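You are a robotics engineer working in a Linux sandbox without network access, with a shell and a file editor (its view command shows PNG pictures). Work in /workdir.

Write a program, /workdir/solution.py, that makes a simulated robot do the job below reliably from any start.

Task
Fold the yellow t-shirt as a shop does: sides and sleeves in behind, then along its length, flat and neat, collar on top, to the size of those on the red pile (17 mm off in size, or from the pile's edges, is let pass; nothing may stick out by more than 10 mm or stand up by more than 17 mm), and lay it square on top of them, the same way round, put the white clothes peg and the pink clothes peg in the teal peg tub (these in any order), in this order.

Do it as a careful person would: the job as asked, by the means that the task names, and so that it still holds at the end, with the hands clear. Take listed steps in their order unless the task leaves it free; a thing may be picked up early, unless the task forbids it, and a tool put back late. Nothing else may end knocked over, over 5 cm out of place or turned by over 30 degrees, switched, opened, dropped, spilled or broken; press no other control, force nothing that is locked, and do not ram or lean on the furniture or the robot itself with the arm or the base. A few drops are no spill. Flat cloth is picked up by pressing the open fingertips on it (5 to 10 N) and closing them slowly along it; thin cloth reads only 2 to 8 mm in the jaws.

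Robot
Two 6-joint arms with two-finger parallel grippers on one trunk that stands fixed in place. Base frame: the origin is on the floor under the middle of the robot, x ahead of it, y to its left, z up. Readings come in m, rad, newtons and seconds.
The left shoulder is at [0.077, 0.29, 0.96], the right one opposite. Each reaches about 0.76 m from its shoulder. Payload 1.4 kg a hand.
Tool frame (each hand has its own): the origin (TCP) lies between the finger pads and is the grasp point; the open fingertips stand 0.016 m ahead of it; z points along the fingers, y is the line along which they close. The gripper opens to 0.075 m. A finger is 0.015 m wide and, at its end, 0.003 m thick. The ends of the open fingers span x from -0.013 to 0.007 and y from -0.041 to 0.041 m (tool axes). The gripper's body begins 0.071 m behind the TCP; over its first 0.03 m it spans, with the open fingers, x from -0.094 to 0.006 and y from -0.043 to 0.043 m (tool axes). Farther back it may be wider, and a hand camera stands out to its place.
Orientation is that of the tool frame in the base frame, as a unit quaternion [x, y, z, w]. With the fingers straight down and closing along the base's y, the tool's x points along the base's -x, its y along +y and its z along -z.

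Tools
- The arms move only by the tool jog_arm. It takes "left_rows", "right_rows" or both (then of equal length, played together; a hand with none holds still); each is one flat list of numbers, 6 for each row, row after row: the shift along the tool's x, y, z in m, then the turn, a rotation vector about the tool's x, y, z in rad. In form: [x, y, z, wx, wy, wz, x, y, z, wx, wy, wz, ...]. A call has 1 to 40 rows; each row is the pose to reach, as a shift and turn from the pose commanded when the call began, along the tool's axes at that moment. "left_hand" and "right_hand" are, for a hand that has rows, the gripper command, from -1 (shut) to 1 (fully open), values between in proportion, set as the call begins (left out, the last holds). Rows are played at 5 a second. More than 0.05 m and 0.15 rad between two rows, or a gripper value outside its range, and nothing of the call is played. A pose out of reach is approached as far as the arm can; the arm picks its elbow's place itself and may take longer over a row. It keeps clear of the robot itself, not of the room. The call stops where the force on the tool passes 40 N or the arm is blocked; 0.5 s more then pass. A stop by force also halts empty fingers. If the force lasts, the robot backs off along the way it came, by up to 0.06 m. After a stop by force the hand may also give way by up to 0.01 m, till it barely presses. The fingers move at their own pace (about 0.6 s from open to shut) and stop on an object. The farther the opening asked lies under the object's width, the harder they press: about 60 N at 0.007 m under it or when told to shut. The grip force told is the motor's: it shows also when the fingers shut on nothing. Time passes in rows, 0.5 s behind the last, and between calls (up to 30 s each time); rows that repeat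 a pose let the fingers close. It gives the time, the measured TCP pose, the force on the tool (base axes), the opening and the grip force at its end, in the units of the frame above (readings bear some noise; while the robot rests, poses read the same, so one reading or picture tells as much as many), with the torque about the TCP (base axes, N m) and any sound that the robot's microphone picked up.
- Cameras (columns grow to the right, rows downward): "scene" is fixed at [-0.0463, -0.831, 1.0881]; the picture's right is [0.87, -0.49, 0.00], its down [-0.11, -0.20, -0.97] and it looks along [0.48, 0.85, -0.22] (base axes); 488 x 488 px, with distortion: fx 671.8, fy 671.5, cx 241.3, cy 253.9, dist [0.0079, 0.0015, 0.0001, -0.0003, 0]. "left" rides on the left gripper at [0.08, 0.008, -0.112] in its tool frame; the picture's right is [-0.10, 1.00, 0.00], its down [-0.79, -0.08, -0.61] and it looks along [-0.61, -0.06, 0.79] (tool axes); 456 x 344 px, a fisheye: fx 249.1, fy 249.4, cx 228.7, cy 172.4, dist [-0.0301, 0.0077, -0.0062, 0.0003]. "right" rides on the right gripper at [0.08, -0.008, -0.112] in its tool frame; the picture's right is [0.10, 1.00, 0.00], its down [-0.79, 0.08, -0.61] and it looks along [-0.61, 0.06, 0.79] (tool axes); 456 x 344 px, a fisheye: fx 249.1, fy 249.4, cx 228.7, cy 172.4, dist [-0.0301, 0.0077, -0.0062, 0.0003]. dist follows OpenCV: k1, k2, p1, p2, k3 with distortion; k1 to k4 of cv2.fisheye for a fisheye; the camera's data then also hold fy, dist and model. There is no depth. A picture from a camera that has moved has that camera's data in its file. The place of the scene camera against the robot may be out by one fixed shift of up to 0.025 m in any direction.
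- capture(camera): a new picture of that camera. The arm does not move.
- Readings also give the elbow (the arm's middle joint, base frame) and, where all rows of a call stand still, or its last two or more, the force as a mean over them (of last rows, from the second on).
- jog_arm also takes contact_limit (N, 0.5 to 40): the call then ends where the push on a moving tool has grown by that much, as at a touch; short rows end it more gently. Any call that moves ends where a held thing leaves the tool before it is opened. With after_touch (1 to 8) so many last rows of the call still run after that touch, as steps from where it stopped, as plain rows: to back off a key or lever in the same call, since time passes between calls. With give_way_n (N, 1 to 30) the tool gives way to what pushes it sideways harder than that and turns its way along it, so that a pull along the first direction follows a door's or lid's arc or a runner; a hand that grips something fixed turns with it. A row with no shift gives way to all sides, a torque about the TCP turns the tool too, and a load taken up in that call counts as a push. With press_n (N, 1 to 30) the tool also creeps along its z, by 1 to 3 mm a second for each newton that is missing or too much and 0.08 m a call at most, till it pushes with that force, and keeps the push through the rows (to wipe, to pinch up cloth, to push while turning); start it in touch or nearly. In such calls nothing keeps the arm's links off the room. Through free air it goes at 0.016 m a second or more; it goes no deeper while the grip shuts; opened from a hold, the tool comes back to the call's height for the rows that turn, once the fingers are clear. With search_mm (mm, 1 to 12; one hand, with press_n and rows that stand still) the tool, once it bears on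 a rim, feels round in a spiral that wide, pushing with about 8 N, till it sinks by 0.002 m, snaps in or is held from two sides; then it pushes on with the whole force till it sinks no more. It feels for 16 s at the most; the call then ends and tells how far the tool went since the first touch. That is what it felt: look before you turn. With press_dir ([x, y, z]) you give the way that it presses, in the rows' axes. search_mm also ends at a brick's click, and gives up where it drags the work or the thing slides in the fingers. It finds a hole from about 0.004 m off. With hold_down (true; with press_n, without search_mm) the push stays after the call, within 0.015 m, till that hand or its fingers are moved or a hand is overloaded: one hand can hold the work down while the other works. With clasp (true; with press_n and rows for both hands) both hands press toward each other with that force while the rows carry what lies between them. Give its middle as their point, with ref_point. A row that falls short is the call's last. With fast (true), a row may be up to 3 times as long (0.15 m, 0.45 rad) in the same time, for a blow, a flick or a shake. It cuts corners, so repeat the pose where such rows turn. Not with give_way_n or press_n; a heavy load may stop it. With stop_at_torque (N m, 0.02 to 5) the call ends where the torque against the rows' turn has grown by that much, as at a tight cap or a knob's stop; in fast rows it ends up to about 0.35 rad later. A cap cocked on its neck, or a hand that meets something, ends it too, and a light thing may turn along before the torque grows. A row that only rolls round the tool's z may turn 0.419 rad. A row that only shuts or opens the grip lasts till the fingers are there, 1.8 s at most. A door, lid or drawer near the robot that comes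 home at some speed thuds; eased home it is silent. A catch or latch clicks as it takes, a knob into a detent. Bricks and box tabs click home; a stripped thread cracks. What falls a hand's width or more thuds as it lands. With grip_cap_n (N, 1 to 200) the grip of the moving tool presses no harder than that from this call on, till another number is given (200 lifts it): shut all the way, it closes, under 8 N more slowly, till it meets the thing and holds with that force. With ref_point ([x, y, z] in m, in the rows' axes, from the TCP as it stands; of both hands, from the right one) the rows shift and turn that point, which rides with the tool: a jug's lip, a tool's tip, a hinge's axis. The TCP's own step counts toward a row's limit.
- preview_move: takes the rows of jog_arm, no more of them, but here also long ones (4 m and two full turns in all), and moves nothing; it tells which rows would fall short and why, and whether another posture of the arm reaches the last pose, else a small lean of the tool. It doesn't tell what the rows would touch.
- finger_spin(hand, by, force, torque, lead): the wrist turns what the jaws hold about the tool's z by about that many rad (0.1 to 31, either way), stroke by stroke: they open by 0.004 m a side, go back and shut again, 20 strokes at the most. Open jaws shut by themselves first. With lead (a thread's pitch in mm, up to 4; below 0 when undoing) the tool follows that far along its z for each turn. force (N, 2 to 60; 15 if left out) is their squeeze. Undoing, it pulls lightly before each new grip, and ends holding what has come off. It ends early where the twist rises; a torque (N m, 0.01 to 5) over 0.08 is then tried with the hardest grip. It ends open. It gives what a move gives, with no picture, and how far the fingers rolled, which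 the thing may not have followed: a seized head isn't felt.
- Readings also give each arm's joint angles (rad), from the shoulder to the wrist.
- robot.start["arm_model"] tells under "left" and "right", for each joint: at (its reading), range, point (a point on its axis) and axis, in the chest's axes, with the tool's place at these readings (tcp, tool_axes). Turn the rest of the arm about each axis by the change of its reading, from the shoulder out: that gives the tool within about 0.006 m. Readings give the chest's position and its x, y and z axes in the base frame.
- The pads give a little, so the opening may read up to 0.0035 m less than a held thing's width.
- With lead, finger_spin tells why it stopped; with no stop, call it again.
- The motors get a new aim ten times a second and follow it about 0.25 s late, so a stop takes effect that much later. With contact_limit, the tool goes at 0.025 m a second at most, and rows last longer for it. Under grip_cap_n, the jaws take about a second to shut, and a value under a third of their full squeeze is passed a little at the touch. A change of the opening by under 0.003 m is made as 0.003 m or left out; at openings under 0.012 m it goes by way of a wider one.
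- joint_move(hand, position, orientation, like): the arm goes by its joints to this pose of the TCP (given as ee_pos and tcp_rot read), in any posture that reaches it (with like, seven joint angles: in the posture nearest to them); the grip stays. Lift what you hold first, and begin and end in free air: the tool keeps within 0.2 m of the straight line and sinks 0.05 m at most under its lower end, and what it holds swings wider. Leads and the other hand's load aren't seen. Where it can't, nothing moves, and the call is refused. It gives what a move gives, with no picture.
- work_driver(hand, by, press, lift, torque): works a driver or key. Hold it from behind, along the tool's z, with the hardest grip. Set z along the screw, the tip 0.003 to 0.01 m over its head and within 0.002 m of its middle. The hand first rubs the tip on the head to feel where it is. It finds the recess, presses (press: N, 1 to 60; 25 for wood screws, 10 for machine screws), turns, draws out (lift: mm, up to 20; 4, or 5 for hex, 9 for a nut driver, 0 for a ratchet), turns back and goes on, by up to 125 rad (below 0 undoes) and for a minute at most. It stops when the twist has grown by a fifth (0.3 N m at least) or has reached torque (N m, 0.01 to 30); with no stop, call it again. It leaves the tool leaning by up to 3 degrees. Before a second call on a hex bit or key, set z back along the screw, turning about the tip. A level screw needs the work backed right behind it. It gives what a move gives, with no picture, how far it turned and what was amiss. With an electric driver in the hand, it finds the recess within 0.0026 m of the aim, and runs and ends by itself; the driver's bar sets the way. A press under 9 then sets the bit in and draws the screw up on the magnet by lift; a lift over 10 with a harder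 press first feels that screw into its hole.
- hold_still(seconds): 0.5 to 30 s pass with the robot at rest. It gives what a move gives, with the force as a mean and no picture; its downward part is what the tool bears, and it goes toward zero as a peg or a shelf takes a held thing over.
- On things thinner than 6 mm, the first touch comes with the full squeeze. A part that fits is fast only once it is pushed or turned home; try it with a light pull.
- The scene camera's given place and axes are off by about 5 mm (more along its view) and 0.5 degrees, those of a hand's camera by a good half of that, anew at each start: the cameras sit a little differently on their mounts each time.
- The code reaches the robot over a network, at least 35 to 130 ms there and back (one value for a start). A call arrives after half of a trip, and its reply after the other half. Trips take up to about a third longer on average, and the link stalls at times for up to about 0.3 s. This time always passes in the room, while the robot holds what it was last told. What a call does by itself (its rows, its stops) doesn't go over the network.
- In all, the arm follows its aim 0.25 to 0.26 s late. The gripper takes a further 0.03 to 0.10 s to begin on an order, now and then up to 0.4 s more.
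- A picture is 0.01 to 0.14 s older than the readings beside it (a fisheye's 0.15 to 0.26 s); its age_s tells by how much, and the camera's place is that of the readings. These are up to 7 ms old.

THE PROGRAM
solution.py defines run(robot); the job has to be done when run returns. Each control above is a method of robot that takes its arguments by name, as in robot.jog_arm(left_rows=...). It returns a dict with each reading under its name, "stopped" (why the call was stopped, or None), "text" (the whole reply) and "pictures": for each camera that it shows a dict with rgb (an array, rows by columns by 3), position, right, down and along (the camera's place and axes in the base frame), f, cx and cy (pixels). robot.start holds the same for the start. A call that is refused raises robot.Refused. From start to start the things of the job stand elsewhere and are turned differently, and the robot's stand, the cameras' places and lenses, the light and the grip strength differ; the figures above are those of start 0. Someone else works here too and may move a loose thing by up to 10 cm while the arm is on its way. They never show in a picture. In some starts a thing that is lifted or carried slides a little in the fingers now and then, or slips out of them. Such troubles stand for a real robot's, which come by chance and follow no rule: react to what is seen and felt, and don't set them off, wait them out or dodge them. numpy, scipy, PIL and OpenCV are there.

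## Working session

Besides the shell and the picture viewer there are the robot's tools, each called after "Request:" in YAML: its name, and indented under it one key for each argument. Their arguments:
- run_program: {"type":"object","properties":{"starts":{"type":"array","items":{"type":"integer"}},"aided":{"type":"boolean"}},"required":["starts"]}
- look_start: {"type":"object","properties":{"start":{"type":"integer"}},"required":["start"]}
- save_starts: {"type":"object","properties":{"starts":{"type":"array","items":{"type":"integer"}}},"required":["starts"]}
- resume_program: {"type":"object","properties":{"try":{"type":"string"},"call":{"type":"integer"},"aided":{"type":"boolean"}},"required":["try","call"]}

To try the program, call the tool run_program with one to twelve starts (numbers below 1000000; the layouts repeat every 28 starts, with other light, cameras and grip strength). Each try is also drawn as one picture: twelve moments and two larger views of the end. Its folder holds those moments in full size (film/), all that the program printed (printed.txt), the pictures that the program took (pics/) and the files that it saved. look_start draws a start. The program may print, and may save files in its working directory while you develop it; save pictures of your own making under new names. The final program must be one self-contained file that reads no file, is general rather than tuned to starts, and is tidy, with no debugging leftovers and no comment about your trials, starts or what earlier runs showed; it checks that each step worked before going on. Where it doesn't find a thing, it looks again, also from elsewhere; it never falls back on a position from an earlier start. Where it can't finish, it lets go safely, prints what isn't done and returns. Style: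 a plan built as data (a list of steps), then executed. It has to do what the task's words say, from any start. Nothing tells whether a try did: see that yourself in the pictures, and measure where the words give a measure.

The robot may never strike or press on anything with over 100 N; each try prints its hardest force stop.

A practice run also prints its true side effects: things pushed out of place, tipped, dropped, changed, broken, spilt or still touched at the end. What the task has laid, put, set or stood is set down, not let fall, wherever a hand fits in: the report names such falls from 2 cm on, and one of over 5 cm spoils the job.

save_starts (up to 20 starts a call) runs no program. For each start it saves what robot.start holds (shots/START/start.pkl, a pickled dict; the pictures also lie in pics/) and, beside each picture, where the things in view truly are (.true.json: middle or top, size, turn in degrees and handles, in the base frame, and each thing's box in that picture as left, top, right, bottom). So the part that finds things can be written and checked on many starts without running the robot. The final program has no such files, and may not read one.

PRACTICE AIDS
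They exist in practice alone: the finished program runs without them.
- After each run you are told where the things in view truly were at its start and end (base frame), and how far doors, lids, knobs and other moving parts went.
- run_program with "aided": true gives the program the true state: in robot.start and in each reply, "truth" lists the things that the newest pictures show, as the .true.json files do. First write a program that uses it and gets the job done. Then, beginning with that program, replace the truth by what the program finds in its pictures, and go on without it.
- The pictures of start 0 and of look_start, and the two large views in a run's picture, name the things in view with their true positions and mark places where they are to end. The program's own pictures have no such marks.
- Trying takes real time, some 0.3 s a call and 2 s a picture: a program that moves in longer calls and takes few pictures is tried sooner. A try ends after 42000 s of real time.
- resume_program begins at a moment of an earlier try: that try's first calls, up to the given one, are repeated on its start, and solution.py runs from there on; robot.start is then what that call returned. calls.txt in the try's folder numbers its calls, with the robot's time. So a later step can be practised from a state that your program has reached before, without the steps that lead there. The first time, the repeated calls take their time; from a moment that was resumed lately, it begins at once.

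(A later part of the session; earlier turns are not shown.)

View /workdir/pics/tmp.png

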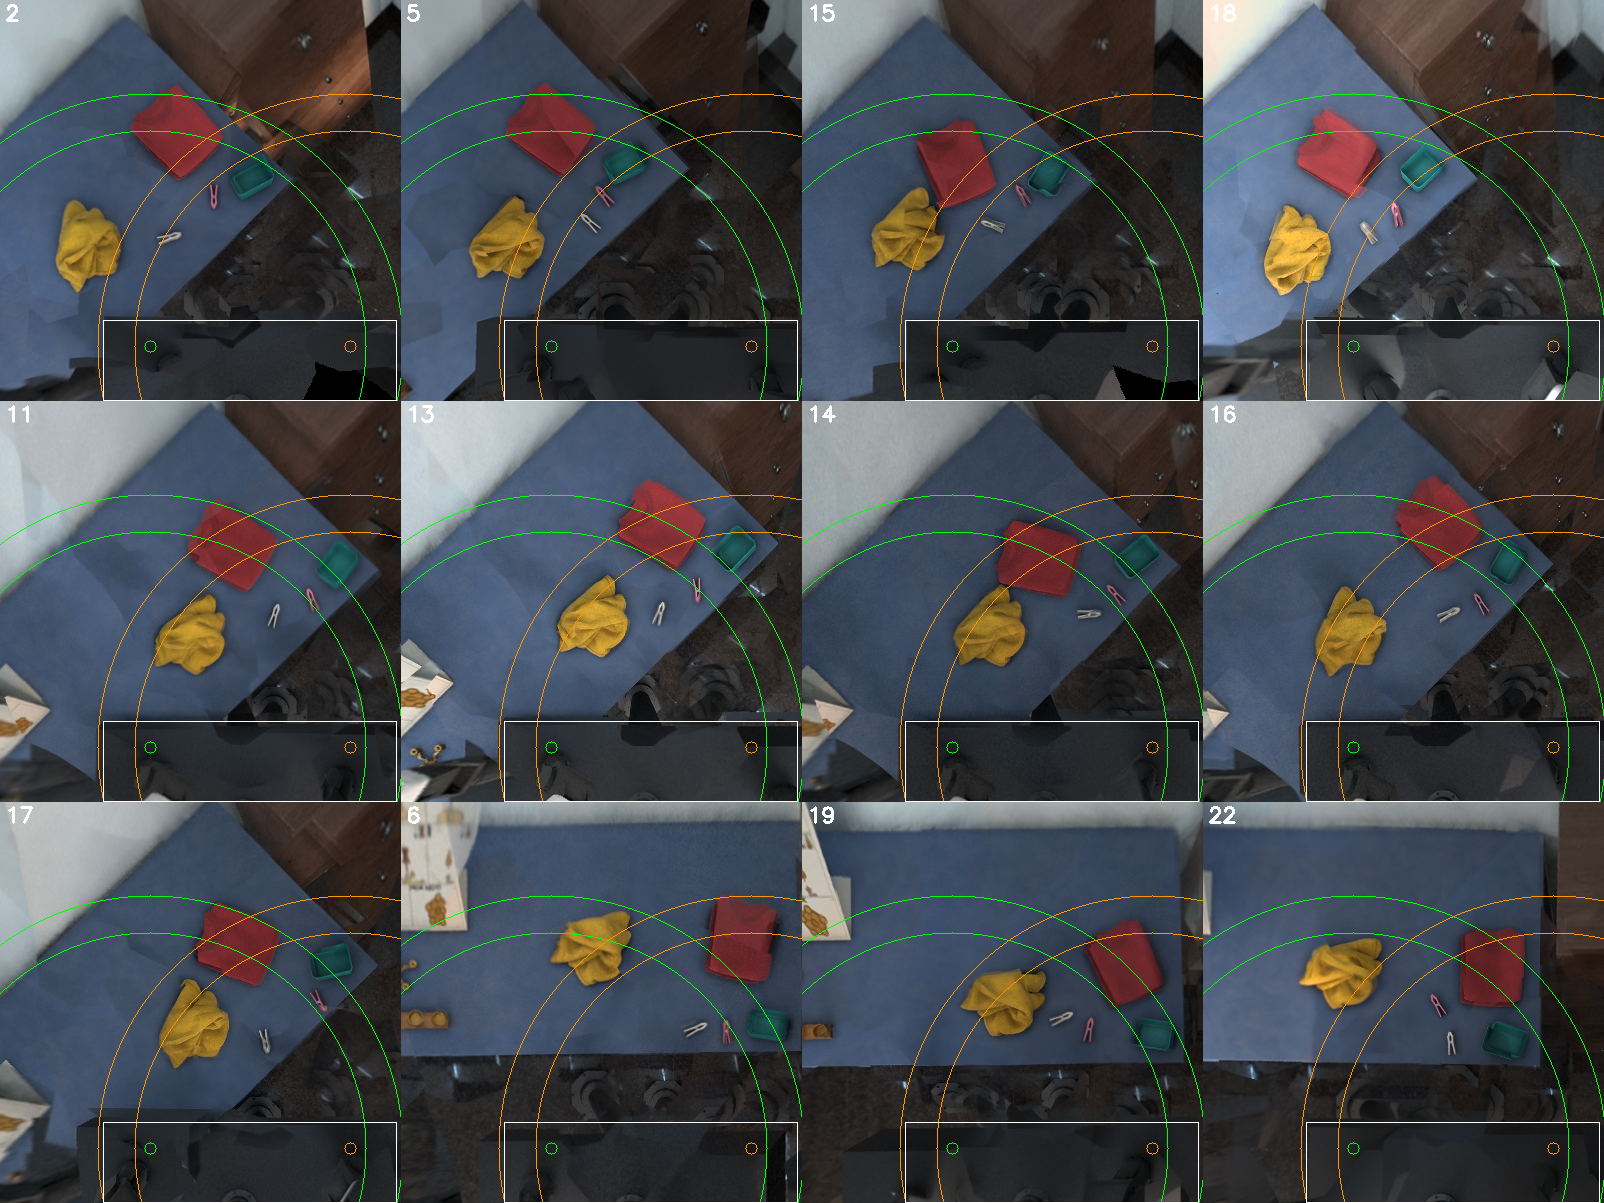

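```bash
cd /workdir && ls && ls src dev && wc -l src/* dev/*.py
```

```text
__pycache__
dev
pics
runs
shots
solution.py
src
start0
dev:
ba.py
ba2.py
build.sh
cal
cal0.pkl
cal13.pkl
cal7.pkl
cal9.pkl
cam.py
feat.py
hooks.py
kin.py
lay.py
off.py
oldhands.py
sheet.py
show.sh
stiff.py
summ.py
sv
x1.py
x10.py
x11.py
x12.py
x13.py
x14.py
x15.py
x16.py
x17.py
x2.py
x3.py
x4.py
x5.py
x6.py
x7.py
x8.py
x9.py
xlib.py

src:
a_geometry.py
b_camera.py
c_motion.py
d_survey.py
e_planner.py
f_shapes.py
  209 src/a_geometry.py
  138 src/b_camera.py
  165 src/c_motion.py
  188 src/d_survey.py
  162 src/e_planner.py
  103 src/f_shapes.py
   80 dev/ba.py
   30 dev/ba2.py
   28 dev/cam.py
   68 dev/feat.py
   23 dev/hooks.py
   27 dev/kin.py
    9 dev/lay.py
   12 dev/off.py
   26 dev/oldhands.py
    7 dev/sheet.py
   15 dev/stiff.py
   13 dev/summ.py
   21 dev/x1.py
   16 dev/x10.py
   21 dev/x11.py
   14 dev/x12.py
   22 dev/x13.py
   10 dev/x14.py
    9 dev/x15.py
   15 dev/x16.py
   14 dev/x17.py
   20 dev/x2.py
   12 dev/x3.py
    9 dev/x4.py
   21 dev/x5.py
    7 dev/x6.py
   12 dev/x7.py
   14 dev/x8.py
   13 dev/x9.py
   89 dev/xlib.py
 1642 total
```

```bash
cd /workdir && cat src/a_geometry.py src/b_camera.py
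```

```text
"""Spreads, folds and stacks a t-shirt, then puts two clothes pegs into their tub."""

import copy
import itertools

import cv2
import numpy as np
from scipy import ndimage
from scipy.linalg import solveh_banded
from scipy.spatial import cKDTree
from scipy.spatial.transform import Rotation

cv2.setNumThreads(1)


class Trouble(Exception):
    """A step could not be done."""


# ---------------------------------------------------------------- geometry

TABLE = 0.74
UP = np.array([0.0, 0.0, 1.0])


def rot_x(a):
    c, s = np.cos(a), np.sin(a)
    return np.array([[1, 0, 0], [0, c, -s], [0, s, c]])


def rot_y(a):
    c, s = np.cos(a), np.sin(a)
    return np.array([[c, 0, s], [0, 1, 0], [-s, 0, c]])


def rot_z(a):
    c, s = np.cos(a), np.sin(a)
    return np.array([[c, -s, 0], [s, c, 0], [0, 0, 1]])


def rot_of(vector):
    return cv2.Rodrigues(np.asarray(vector, float))[0]


def turn_of(matrix):
    return Rotation.from_matrix(matrix).as_rotvec()


def norm(v):
    return np.linalg.norm(v, axis=-1)


def unit(v):
    v = np.asarray(v, float)
    return v / (norm(v)[..., None] + 1e-12)


def heading(angle):
    return np.array([np.cos(angle), np.sin(angle)])


def angle_of(v):
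    return np.arctan2(v[1], v[0])


def left_of(v):
    return np.array([-v[1], v[0]])


def wrap(angle, period=2 * np.pi):
    return (angle + period / 2) % period - period / 2


def above(xy, height):
    return np.array([xy[0], xy[1], TABLE + height])


def on_plane(xy, height):
    xy = np.asarray(xy, float)
    return np.concatenate([xy, np.full(xy.shape[:-1] + (1,), TABLE + height)], -1)


# ---------------------------------------------------------------- kinematics
# Poses are those of the point between the fingertips.

BASES = {"left": np.array([0.06, 0.3, 0.96]), "right": np.array([0.06, -0.3, 0.96])}
SHOULDER, UPPER_ARM, FOREARM, FOREARM_BEND, WRIST = 0.02, 0.264, 0.2522, -0.2401, 0.074
TIP_AHEAD = 0.016
TIP = np.array([0.044, 0.0, 0.1663 + TIP_AHEAD])
JOINT_LOW = np.array([-2.4, -1.0, 0.45, -1.49, -1.45, -2.0])
JOINT_HIGH = np.array([2.4, 2.0, 2.95, 1.49, 1.45, 2.0])
JOINT_LAG = np.array([0.004, 0.011, 0.010, 0.008, 0.008, 0.007])
JOINT_STIFFNESS = np.array([80.0, 80.0, 80.0, 10.0, 10.0, 10.0])
LINK_MASSES = np.array([1.2, 0.9, 0.45, 0.35, 0.7])
JAW_OPEN = 0.075


def skeleton(base, q):
    """Points on the six joint axes, the axes, and the tool's orientation."""
    swing = rot_z(q[0])
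    pitch = q[1] + q[2] + q[3]
    points = [base, base + SHOULDER * swing[:, 0]]
    for length, a in ((UPPER_ARM, q[1]), (FOREARM, q[1] + q[2] + FOREARM_BEND), (WRIST, pitch), (0, 0)):
        points.append(points[-1] + length * (np.sin(a) * swing[:, 0] + np.cos(a) * UP))
    wrist = swing @ rot_y(pitch)
    tool = wrist @ rot_x(q[4]) @ rot_z(q[5])
    return np.array(points), np.array([UP, *[swing[:, 1]] * 3, wrist[:, 0], tool[:, 2]]), tool


def forward(base, q):
    points, _, tool = skeleton(base, q)
    return points[5] + tool @ TIP, tool


def inverse(base, p, tool):
    """Joint angles for a pose; the elbow is straight where it is out of reach."""
    wrist = p - tool @ TIP - base
    swing = np.arctan2(wrist[1], wrist[0])
    m = rot_z(-swing) @ tool
    pitch = np.arctan2(m[0, 2], m[2, 2]) % (2 * np.pi)
    x = np.hypot(wrist[0], wrist[1]) - SHOULDER - WRIST * np.sin(pitch)
    z = wrist[2] - WRIST * np.cos(pitch)
    elbow = np.arccos(np.clip((x * x + z * z - UPPER_ARM**2 - FOREARM**2) / (2 * UPPER_ARM * FOREARM), -1, 1))
    lift = np.arctan2(x, z) - np.arctan2(FOREARM * np.sin(elbow), UPPER_ARM + FOREARM * np.cos(elbow))
    elbow -= FOREARM_BEND
    return np.array([swing, lift, elbow, pitch - lift - elbow,
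                     np.arcsin(np.clip(-m[1, 2], -1, 1)), np.arctan2(m[1, 0], m[1, 1])])


def gravity_load(points, axes, tool):
    centres = np.array([(points[1] + points[2]) / 2, (points[2] + points[3]) / 2, points[4] + 0.03 * axes[4],
                        points[4], points[4] + 0.08 * tool[:, 2]])
    load = np.zeros(6)
    for j in range(1, 5):
        lever = LINK_MASSES[j - 1:] @ (centres[j - 1:] - points[j])
        load[j] = 9.81 * (lever[0] * axes[j][1] - lever[1] * axes[j][0])
    return load


def tool_frame(facing, lean=0.0, roll=0.0):
    """Fingers down, leaning by `lean` toward the direction `facing`; unrolled, they close across it."""
    return rot_z(facing) @ rot_y(np.pi - lean) @ rot_z(roll)


class Arm:
    """One arm: its calibration, and where it has been told to go."""

    # joint offsets, camera shift, camera turn, sag, backlash, base shift
    ERROR_SPREAD = np.r_[[0.02] * 3, [0.05] * 3, [0.004] * 3, [0.006] * 3, [0.002] * 4, [0.002] * 6, [0.004] * 3]

    def __init__(self, side, start):
        self.side = side
        self.sign = 1 if side == "left" else -1
        self.base = BASES[side]
        self.error = np.zeros(len(self.ERROR_SPREAD))
        self.way = np.zeros(6)
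        self.jaw = JAW_OPEN
        self.in_step = False
        self.update(start)
        self.aim = self.read.copy()
        self.command = self.read.copy()
        picture = start["pictures"][side]
        p, tool = forward(self.base, self.read)
        self.lens = Lens(picture)
        self.mount = tool.T @ (np.array(picture["position"]) - p), tool.T @ camera_axes(picture)

    def update(self, reply):
        j = reply[self.side + "_joint angles"]
        s = -self.sign
        self.read = np.array([s * j[0], j[1], j[3], j[4], s * (j[5] - np.pi / 2), s * j[6]])
        self.width = reply[self.side + "_grip_width"]

    def joint_error(self, q):
        sag = np.r_[0, self.error[12:16], 0]
        return self.error[:6] + sag * gravity_load(*skeleton(self.base, q))

    def pose_at(self, q, way=0.0):
        """The true pose that goes with the readings q."""
        return forward(self.base + self.error[22:25], q + self.joint_error(q) + self.error[16:22] * way)

    def pose(self):
        return self.pose_at(self.read, self.way)

    def aimed_pose(self):
        return self.pose_at(self.aim)

    def joints_for(self, p, tool):
        q = inverse(self.base + self.error[22:25], p, tool)
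        return q - self.joint_error(q)

    def slack(self, p, tool):
        """How far the tightest joint is from its limit at this pose."""
        q = inverse(self.base, p, tool) - self.error[:6]
        return min((q - JOINT_LOW).min(), (JOINT_HIGH - q).min())

    def camera_at(self, q, way=0.0):
        p, tool = self.pose_at(q, way)
        return p + tool @ (self.mount[0] + self.error[6:9]), tool @ rot_of(self.error[9:12]) @ self.mount[1]

    def bearing(self, p):
        return angle_of(np.asarray(p)[:2] - self.base[:2])

    def distance(self, p):
        return norm(np.asarray(p)[..., :2] - self.base[:2])

    def rest_joints(self):
        return np.array([0.9 * self.sign, -0.3, 1.5, 1.4, 0.0, 0.0])


# ---------------------------------------------------------------- pictures

HAND_OUTLINE_SHUT = np.array([(230, 122), (268, 175), (302, 228), (308, 248), (356, 244), (370, 300), (325, 344),
                              (140, 344), (118, 295), (126, 240), (160, 236), (195, 170)])
HAND_OUTLINE_OPEN = np.array([(165, 130), (184, 145), (186, 258), (228, 258), (232, 234), (285, 230), (281, 130),
                              (298, 120), (330, 160), (375, 200), (408, 245), (365, 305), (325, 344), (150, 344),
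                              (105, 295), (68, 245)])


def camera_axes(picture):
    u, _, v = np.linalg.svd(np.array([picture["right"], picture["down"], picture["along"]], float).T)
    return u @ v


def clear_pixels(side, shut):
    """The part of a hand camera's picture that its own gripper does not cover."""
    mask = np.zeros((344, 456), np.uint8)
    cv2.circle(mask, (228, 172), 250, 1, -1)
    cv2.rectangle(mask, (0, 0), (455, 343), 0, 5)
    cv2.fillPoly(mask, [HAND_OUTLINE_SHUT if shut else HAND_OUTLINE_OPEN], 0)
    return (mask if side == "left" else mask[:, ::-1]) > 0


class Lens:
    """A fisheye lens."""

    def __init__(self, picture):
        self.focal = np.array([picture["f"], picture["fy"]], float)
        self.centre = np.array([picture["cx"], picture["cy"]], float)
        self.k = np.array(picture["dist"], float)

    def stretch(self, angle):
        t, k = angle * angle, self.k
        return 1 + t * (k[0] + t * (k[1] + t * (k[2] + t * k[3])))

    def pixels(self, local):
        r = np.hypot(local[..., 0], local[..., 1]) + 1e-12
        angle = np.minimum(np.arctan2(r, local[..., 2]), 1.4)
        return local[..., :2] * (angle * self.stretch(angle) / r)[..., None] * self.focal + self.centre

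    def rays(self, pixels):
        xy = (np.asarray(pixels, float) - self.centre) / self.focal
        angle = r = norm(xy) + 1e-12
        for _ in range(5):
            angle = r / self.stretch(angle)
        return np.concatenate([xy * (np.sin(angle) / r)[..., None], np.cos(angle)[..., None]], -1)


class Colours:
    """Masks of the things' colours in a white-balanced image."""

    def __init__(self, image):
        self.smooth = cv2.GaussianBlur(image, (0, 0), 0.7) + 4
        red = np.log(self.smooth[..., 0] / self.smooth[..., 1])
        blue = np.log(self.smooth[..., 2] / self.smooth[..., 1])
        light = self.smooth.mean(2)
        self.table = (blue - red > 0.3) & (blue > 0.12) & (red < -0.08) & (red > -0.42) & (light > 30)
        level = np.median(light[self.table]) if self.table.any() else 110
        self.shirt = (blue < -0.4) & (red > 0.02) & (red < 0.12 - 0.26 * blue)
        self.things = {"white peg": (light > 1.3 * level) & (abs(red) < 0.13) & (abs(blue) < 0.15),
                       "pink peg": (red > 0.12) & (blue > 0.08),
                       "tub": red < -0.55,
                       "pile": (red > 0.27) & (blue > -0.04)}


class View:
    """A hand camera's picture, placed by the arm's present calibration."""

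    def __init__(self, arm, rgb):
        self.arm, self.rgb, self.lens = arm, rgb, arm.lens
        self.q, self.way, self.shut = arm.read.copy(), arm.way.copy(), arm.width < 0.03
        self.nudge = np.zeros(6)
        self.place()

    def place(self):
        position, axes = self.arm.camera_at(self.q, self.way)
        self.position, self.axes = position + self.nudge[:3], rot_of(self.nudge[3:]) @ axes

    def clear(self):
        return clear_pixels(self.arm.side, self.shut)

    def image(self):
        """The picture, white-balanced on the grey body of the gripper."""
        grey = self.rgb[305:, 180:280].reshape(-1, 3).mean(0) + 4
        return (self.rgb * np.clip(grey[1] / grey, 0.87, 1.15)).astype(np.float32)

    def pixels(self, points):
        return self.lens.pixels((points - self.position) @ self.axes)

    def ground(self, pixels, height=0.0):
        rays = self.lens.rays(pixels) @ self.axes.T
        reach = (TABLE + height - self.position[2]) / np.minimum(rays[..., 2], -1e-3)
        return self.position[:2] + rays[..., :2] * reach[..., None]


class Grid:
    """A square raster on the table, seen from above: x runs up its rows and y to the left."""

    def __init__(self, centre, half, cell):
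        self.centre, self.cell, self.size = np.asarray(centre, float)[:2], cell, 2 * int(half / cell) + 1

    def places(self, pixels):
        return self.centre - (np.asarray(pixels, float)[..., ::-1] - self.size // 2) * self.cell

    def pixels(self, places):
        return ((self.centre - np.asarray(places)[..., :2]) / self.cell + self.size // 2)[..., ::-1]

    def all_places(self):
        return self.places(np.stack(np.meshgrid(np.arange(self.size), np.arange(self.size)), -1))

    def sample(self, raster, places):
        at = np.clip(np.round(self.pixels(places)).astype(int), 0, self.size - 1)
        return raster[at[..., 1], at[..., 0]]


def rectify(view, grid, height):
    """A view laid out on the grid, and how good it is at each place."""
    points = on_plane(grid.all_places(), height)
    at = view.pixels(points).astype(np.float32)
    inside = np.minimum(cv2.distanceTransform(view.clear().astype(np.uint8), cv2.DIST_L2, 3) / 10, 1)
    offset = view.position - points
    quality = cv2.remap(inside, at, None, cv2.INTER_LINEAR) * offset[..., 2]**2 / norm(offset)**3
    return cv2.remap(view.image(), at, None, cv2.INTER_CUBIC).clip(0), quality


def top_view(views, grid, height):
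    """The views merged on the grid with their exposures matched, and where any of them sees."""
    merged, weights = np.zeros((grid.size, grid.size, 3)), np.zeros((grid.size, grid.size))
    for view in views:
        image, quality = rectify(view, grid, height)
        shared = (quality > 0.3) & (weights > 0.3**10)
        if shared.sum() > 200:
            image *= np.median(merged[shared].sum(1) / (image[shared].sum(1) + 1))
        weights += quality**10
        merged += (image - merged) * (quality**10 / (weights + 1e-40))[..., None]
    return merged.astype(np.float32), weights > 1e-20
```

```bash
cd /workdir && cat src/c_motion.py src/e_planner.py
```

```text
# ---------------------------------------------------------------- motion

class Rig:
    """Moves both arms in the base frame, making up for their calibration and friction."""

    def __init__(self, robot):
        self.robot = robot
        self.left, self.right = Arm("left", robot.start), Arm("right", robot.start)
        self.arms = [self.left, self.right]
        self.outlooks = {arm: self.make_outlooks(arm) for arm in self.arms}

    def other(self, arm):
        return self.right if arm is self.left else self.left

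    def note(self, reply):
        for arm in self.arms:
            arm.update(reply)

    def get_in_step(self, arm, q):
        """An absolute move, after which the commanded pose is known."""
        p, tool = forward(arm.base, q)
        reply = self.robot.joint_move(hand=arm.side, position=(p - TIP_AHEAD * tool[:, 2]).tolist(),
                                      orientation=Rotation.from_matrix(tool).as_quat().tolist())
        arm.way = np.sign(q - arm.read)
        self.note(reply)
        arm.aim, arm.command, arm.in_step = q.copy(), q.copy(), True

    @staticmethod
    def commands(arm, track, pushes):
        """Joint commands that lead the track by the friction and press down with the given forces."""
        way, last, out = arm.way, arm.aim, []
        for q, push in zip(track, pushes):
            way = np.clip(way + (q - last) / 0.004, -1, 1)
            points, axes, tool = skeleton(arm.base, q)
            torque = np.cross(axes, points[5] + tool @ TIP - points) @ (-push * UP)
            out.append(q + JOINT_LAG * way + torque / JOINT_STIFFNESS)
            last = q
        return np.clip(out, JOINT_LOW - [0, 0, 0.08, 0.03, 0.03, 0.04], JOINT_HIGH + 0.035), way

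    def play(self, tracks, jaws=None, push=0.0, settle=0):
        """Plays joint tracks of equal length; False if the robot broke them off."""
        count = len(next(iter(tracks.values())))
        plans, ways = {}, {}
        for arm, track in tracks.items():
            commands, ways[arm] = self.commands(arm, track, np.broadcast_to(push, count))
            plans[arm] = [arm.command, *commands, *[commands[-1]] * settle]
        longest, i = 0.0, 1
        while i < len(plans[arm]):
            size = max(self.row_size(a, plan[i - 1], plan[i]) for a, plan in plans.items())
            if size > 2.9:
                for plan in plans.values():
                    plan.insert(i, (plan[i - 1] + plan[i]) / 2)
            else:
                longest, i = max(longest, size), i + 1
        for first in range(1, i, 40):
            call = {"fast": True} if longest > 0.98 else {}
            for arm, plan in plans.items():
                call[arm.side + "_rows"] = self.rows(arm, plan[first - 1], plan[first:first + 40])
                if jaws and arm in jaws:
                    arm.jaw = jaws[arm]
                    call[arm.side + "_hand"] = float(np.clip(2 * arm.jaw / JAW_OPEN - 1, -1, 1))
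            reply = self.robot.jog_arm(**call)
            self.note(reply)
            if reply["stopped"] or "out of reach" in reply["text"]:
                for arm in plans:
                    arm.aim, arm.command, arm.in_step = arm.read.copy(), arm.read.copy(), False
                return False
        for arm, plan in plans.items():
            arm.aim, arm.command, arm.way = np.array(tracks[arm][-1]), plan[-1], ways[arm]
        return True

    @staticmethod
    def rows(arm, origin, commands):
        p0, tool0 = forward(arm.base, origin)
        rows = []
        for q in commands:
            p, tool = forward(arm.base, q)
            rows += [*(tool0.T @ (p - p0 - TIP_AHEAD * (tool[:, 2] - tool0[:, 2]))), *turn_of(tool0.T @ tool)]
        return [float(x) for x in rows]

    def row_size(self, arm, q0, q1):
        row = self.rows(arm, q0, [q1])
        return max(norm(row[:3]) / 0.05, norm(row[3:]) / 0.15)

    @staticmethod
    def tracks(paths, step):
        """Joint tracks along straight lines through poses; all arms pass their n-th pose together."""
        paths = {arm: [arm.aimed_pose(), *path] for arm, path in paths.items()}
        lengths = np.max([[max(norm(b[0] - a[0]), 0.3 * norm(turn_of(a[1].T @ b[1])), 1e-6)
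                           for a, b in zip(path, path[1:])] for path in paths.values()], axis=0)
        along = np.r_[0, np.cumsum(lengths / step)]
        marks = np.interp(np.linspace(0, along[-1], int(np.ceil(along[-1])) + 1)[1:], along, np.arange(len(along)))
        tracks = {arm: [] for arm in paths}
        for arm, path in paths.items():
            for mark in marks:
                i = min(int(mark), len(path) - 2)
                (p0, tool0), (p1, tool1), t = path[i], path[i + 1], mark - i
                q = arm.joints_for(p0 + t * (p1 - p0), tool0 @ rot_of(t * turn_of(tool0.T @ tool1)))
                tracks[arm].append(np.clip(q, JOINT_LOW - 0.03, JOINT_HIGH + 0.03))
        return tracks

    def move(self, paths, step=0.045, **how):
        return self.play(self.tracks(paths, step), **how)

    def swing(self, goals, jaws=None, settle=0, floor=0.1):
        """Moves by the joints through free air, keeping the fingertips `floor` above the table on the way."""
        count = int(max(np.ceil(abs((q - arm.aim) * [1, 1, 1, 0.7, 0.7, 0.6]).max() / 0.2) for arm, q in goals.items()))
        count = max(count, 1)
        tracks = {}
        for arm, goal in goals.items():
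            tracks[arm] = [arm.aim + (goal - arm.aim) * i / count for i in range(1, count + 1)]
            for q in tracks[arm][:-1]:
                while forward(arm.base, q)[0][2] < TABLE + floor and q[1] > -0.9:
                    q[1] -= 0.03
        return self.play(tracks, jaws, settle=settle)

    def grip(self, jaws, rows=3, push=0.0):
        return self.play({arm: [arm.aim] * rows for arm in jaws}, jaws, push)

    def rest(self, *arms):
        goals = {arm: arm.rest_joints() for arm in arms if abs(arm.rest_joints() - arm.aim).max() > 0.02}
        if goals:
            self.swing(goals)

    def snap(self, arm):
        return View(arm, np.array(self.robot.capture(camera=arm.side)["pictures"][arm.side]["rgb"]))

    def view_from(self, arm, q):
        self.swing({arm: q}, {arm: 0.0}, settle=2)
        if arm.width > 0.004:
            self.grip({arm: 0.0}, 2)
        return self.snap(arm)

    @staticmethod
    def make_outlooks(arm):
        """Postures well above the table to look from, with the camera's place and axes in each."""
        postures = np.random.default_rng(1).uniform([-1.2, -0.5, 0.5, 0.3, -0.8, -1.8], [1.2, 1.3, 2.0, 1.48, 0.8, 1.8],
                                                    (7000, 6))
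        kept = []
        for q in postures:
            p, tool = forward(arm.base, q)
            if p[2] > TABLE + 0.17 and 0.22 < p[0] < 0.7 and tool[2, 2] < -0.5 and -0.1 < p[1] * arm.sign < 0.62:
                kept.append((q, p + tool @ arm.mount[0], tool @ arm.mount[1]))
        return [np.array(column) for column in zip(*kept)]

    def outlook_quality(self, arm, points):
        """For each outlook and point, how sharply and how squarely the point is seen."""
        _, places, axes = self.outlooks[arm]
        offsets = points - places[:, None]
        at = np.clip(arm.lens.pixels(offsets @ axes), 0, [455, 343]).astype(int)
        clear = ndimage.binary_erosion(clear_pixels(arm.side, True), iterations=6)
        return clear[at[..., 1], at[..., 0]] * abs(offsets[..., 2])**3 / norm(offsets)**4

    def look_at(self, arm, places, count):
        """`count` views that together show these places on the table best."""
        quality = self.outlook_quality(arm, on_plane(places, 0.0))
        chosen = []
        for _ in range(3 * count):
            chosen = chosen[1:] if len(chosen) == count else chosen
            had = quality[chosen].max(0) if chosen else 0.0
            chosen.append(np.log(np.maximum(quality, had) + 0.05).sum(1).argmax())
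        postures = sorted(self.outlooks[arm][0][chosen], key=lambda q: abs(q - arm.aim).max())
        return [self.view_from(arm, np.clip(q - arm.joint_error(q), JOINT_LOW, JOINT_HIGH)) for q in postures]


# ---------------------------------------------------------------- planning the arms' postures

BALLS = np.array([0.02, 0.03, 0.03, 0.05, 0.038, 0.027, 0.016, 0.048, 0.046, 0.06, 0.048, 0.045, 0.05])
TRANSIT_ROWS, HOVER_HEIGHTS = 6, (0.085, 0.05, 0.025, 0.01)
PINCH_ROW = TRANSIT_ROWS + len(HOVER_HEIGHTS)


def bodies(base, q):
    """For many postures at once: the fingertips, the tool's y and z axes, and the centres of the arm's BALLS."""
    swing, lift, bend, tilt, yaw, roll = np.moveaxis(q[..., None], -2, 0)
    out = np.concatenate([np.cos(swing), np.sin(swing), 0 * swing], -1)
    side = out[..., [1, 0, 2]] * [-1, 1, 0]

    def ray(angle):
        return np.sin(angle) * out + np.cos(angle) * UP

    elbow = base + SHOULDER * out + UPPER_ARM * ray(lift)
    knuckle = elbow + FOREARM * ray(lift + bend + FOREARM_BEND)
    back, ahead, under = -ray(lift + bend), ray(lift + bend + tilt), ray(lift + bend + tilt + np.pi / 2)
    wrist = knuckle + WRIST * ahead
    across, z = np.cos(yaw) * side + np.sin(yaw) * ahead, np.cos(yaw) * ahead - np.sin(yaw) * side
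    x, y = np.cos(roll) * under + np.sin(roll) * across, np.cos(roll) * across - np.sin(roll) * under
    tip = wrist + TIP[0] * x + TIP[2] * z
    roots = tip - 0.03 * x - 0.07 * z
    return tip, y, z, np.stack([
        tip - 0.008 * x - 0.035 * z, roots + 0.033 * y, roots - 0.033 * y, wrist + 0.082 * z, wrist + 0.04 * z,
        tip + 0.08 * x - 0.13 * z, tip + 0.035 * x - 0.13 * z, wrist, wrist - 0.045 * under, knuckle,
        knuckle + 0.08 * back, knuckle + 0.16 * back, knuckle + 0.24 * back], -2)


class Block:
    """An upright box that the arms keep clear of."""

    def __init__(self, centre, turn, half, top):
        self.centre, self.turn, self.half, self.top = np.asarray(centre, float), turn, np.asarray(half, float), top

    def beyond(self, places):
        return abs((np.asarray(places)[..., :2] - self.centre) @ rot_z(self.turn)[:2, :2]) - self.half

    def gap(self, places):
        """Signed distance of places (x, y) or points (x, y, z)."""
        over = self.beyond(places)
        if np.shape(places)[-1] == 3:
            over = np.concatenate([over, places[..., 2:] - self.top], -1)
        return norm(np.maximum(over, 0)) + np.minimum(over.max(-1), 0)


TRUNK = [Block((0.0, 0.0), 0.0, (0.158, 0.445), 0.897), Block((0.0, 0.0), 0.0, (0.03, 0.03), 2.0)]


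class Way:
    """Where a hand's fingertips are to be row by row, the direction in which they close, and their lean that way.

    `twist` and `tilt` say by what angle the closing and the pointing may comfortably be off.
    """

    def __init__(self, places, closing=0.0, twist=9.0, lean=0.0, tilt=0.8):
        self.places = np.array(places, float)
        self.closing, self.twist, self.lean, self.tilt = (np.broadcast_to(v, len(self.places)).astype(float)
                                                          for v in (closing, twist, lean, tilt))
        self.pointing = np.c_[(heading(self.closing) * np.sin(self.lean)).T, -np.cos(self.lean)]

    def with_approach(self):
        first = np.r_[np.zeros(PINCH_ROW, int), :len(self.places)]
        way = Way(*(v[first] for v in (self.places, self.closing, self.twist, self.lean, self.tilt)))
        way.places[:PINCH_ROW, 2] += np.r_[[0.15] * TRANSIT_ROWS, HOVER_HEIGHTS]
        way.twist[:TRANSIT_ROWS] = way.tilt[:TRANSIT_ROWS] = 9.0
        return way


class Course:
    """Joint tracks along the hands' ways that keep within the joints' ranges and clear of everything.

    With `pinch`, they begin with an approach that sets both fingertips level on each way's first place.
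    """

    def __init__(self, ways, blocks, pinch):
        self.arms, self.blocks, self.pinch = list(ways), blocks, pinch
        self.ways = [way.with_approach() if pinch else way for way in ways.values()]
        rows = np.arange(len(self.ways[0].places))[:, None]
        self.bound = (rows >= TRANSIT_ROWS) | (not pinch)
        self.touch = (rows == PINCH_ROW) & pinch
        self.start = np.concatenate([arm.aim + arm.joint_error(arm.aim) for arm in self.arms])
        guesses = itertools.product(*(self.guesses(arm, way) for arm, way in zip(self.arms, self.ways)))
        rough = min((self.improve(np.hstack(guess), 7) for guess in guesses), key=lambda result: result[0])
        self.cost, q = self.improve(rough[1], 25)
        self.fault = abs(self.strains(q)[0]).max()
        self.sound = self.fault < 4
        self.tracks = {arm: np.array([row - arm.joint_error(row) for row in q[:, 6 * i:6 * i + 6]])
                       for i, arm in enumerate(self.arms)}

    def guesses(self, arm, way):
        bearings = np.unwrap([arm.bearing(p) for p in way.places])
        rolls = np.unwrap(bearings + np.pi / 2 - way.closing, period=np.pi) * (way.twist.min() < 3)
        wanted = (rolls.max() + rolls.min()) / 2 if self.pinch else rolls[0] - arm.aim[5]
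        rolls -= np.pi * np.round(wanted / np.pi)
        other = rolls - np.pi * np.sign(rolls.mean() + 1e-9)
        leans = np.clip((arm.distance(way.places) - 0.42) * 3, 0, 1.3) + 3 * np.maximum(way.places[:, 2] - 0.95, 0)
        for option in [rolls] + [other] * bool(self.pinch and abs(other).max() < 2.4):
            q = np.array([inverse(arm.base, p, tool_frame(bearing, min(lean, 1.7), roll))
                          for p, bearing, lean, roll in zip(way.places, bearings, leans, np.clip(option, -1.9, 1.9))])
            if self.pinch:
                q[:TRANSIT_ROWS] = np.linspace(arm.aim, q[0], TRANSIT_ROWS + 1)[1:]
            yield np.clip(q, JOINT_LOW + 0.1, JOINT_HIGH)

    def strains(self, q):
        """What must hold and what is only wished for, each scaled so that 1 is slight."""
        musts, wishes, balls = [], [], []
        for i, (arm, way) in enumerate(zip(self.arms, self.ways)):
            joints = q[..., 6 * i:6 * i + 6]
            read = joints - arm.error[:6]
            tip, y, z, centres = bodies(arm.base + arm.error[22:25], joints)
            balls.append(np.stack([centres, bodies(arm.base, read)[3]]))
            hand = balls[-1][..., 1:10, :]
            gaps = [block.gap(hand[0]) for block in self.blocks] + [block.gap(hand[1]) for block in TRUNK]
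            gaps = np.min(gaps + [hand[0][..., 2] - TABLE, norm(hand[1] - arm.base) - 0.07], 0) - BALLS[1:10]
            musts += [(tip - way.places) * self.bound / 0.001, np.maximum(0.012 - gaps, 0) / 0.002,
                      np.maximum(TABLE + 0.1 - tip[..., 2:], 0) * ~self.bound / 0.005,
                      (read - np.clip(read, JOINT_LOW, JOINT_HIGH)) / 0.005, y[..., 2:] * self.touch / 0.015,
                      np.maximum(z[..., 2:] + 0.76, 0) * self.touch / 0.01,
                      np.maximum(0.85 - read[..., 2:3], 0) * self.touch / 0.06]
            astray = y[..., 0] * np.sin(way.closing) - y[..., 1] * np.cos(way.closing)
            wishes += [np.stack([astray, 0.7 * (y * way.pointing).sum(-1)], -1) / way.twist[:, None],
                       (z - way.pointing) / way.tilt[:, None], np.maximum(1.2 - read[..., 2:3], 0) / 0.35]
        if len(balls) == 2:
            gaps = norm(balls[0][..., None, :] - balls[1][..., None, :, :]) - BALLS - BALLS[:, None]
            musts.append(np.maximum(0.016 - gaps.min((0, -1)), 0) / 0.003)
        return np.concatenate(musts, -1), np.concatenate(wishes, -1)

    def improve(self, q, rounds):
        """Damped Gauss-Newton on the strains and on the tracks' roughness."""
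        count, width = q.shape
        stiffness, damping = 0.2**-2, 30.0

        def cost_of(track):
            steps = np.diff(track, axis=0, prepend=self.start[None])
            return sum((part**2).sum() for part in self.strains(track)) + stiffness * (steps**2).sum()

        cost = cost_of(q)
        for _ in range(rounds):
            strain = np.concatenate(self.strains(q + 1e-5 * np.eye(width + 1, width, -1)[:, None]), -1)
            change = ((strain[1:] - strain[0]) * 1e5).transpose(1, 0, 2)
            steps = np.diff(q, axis=0, prepend=self.start[None], append=q[-1:])
            slope = (change @ strain[0][..., None])[..., 0] - stiffness * np.diff(steps, axis=0)
            squares, bands = change @ change.transpose(0, 2, 1), np.zeros((width + 1, count, width))
            for k in range(width):
                bands[k, :, :width - k] = np.diagonal(squares, k, 1, 2)
            bands[width] = -stiffness
            diagonal = bands[0] + stiffness * np.r_[[2] * (count - 1), 1][:, None]
            for _ in range(6):
                bands[0] = diagonal + damping
                trial = q - solveh_banded(bands.reshape(width + 1, -1), slope.ravel(), lower=True).reshape(q.shape)
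                gain = cost - cost_of(trial)
                damping *= 0.4 if gain > 0 else 8
                if gain > 0:
                    q, cost = trial, cost - gain
                    break
            if gain < 0.02:
                break
        return cost, q
```

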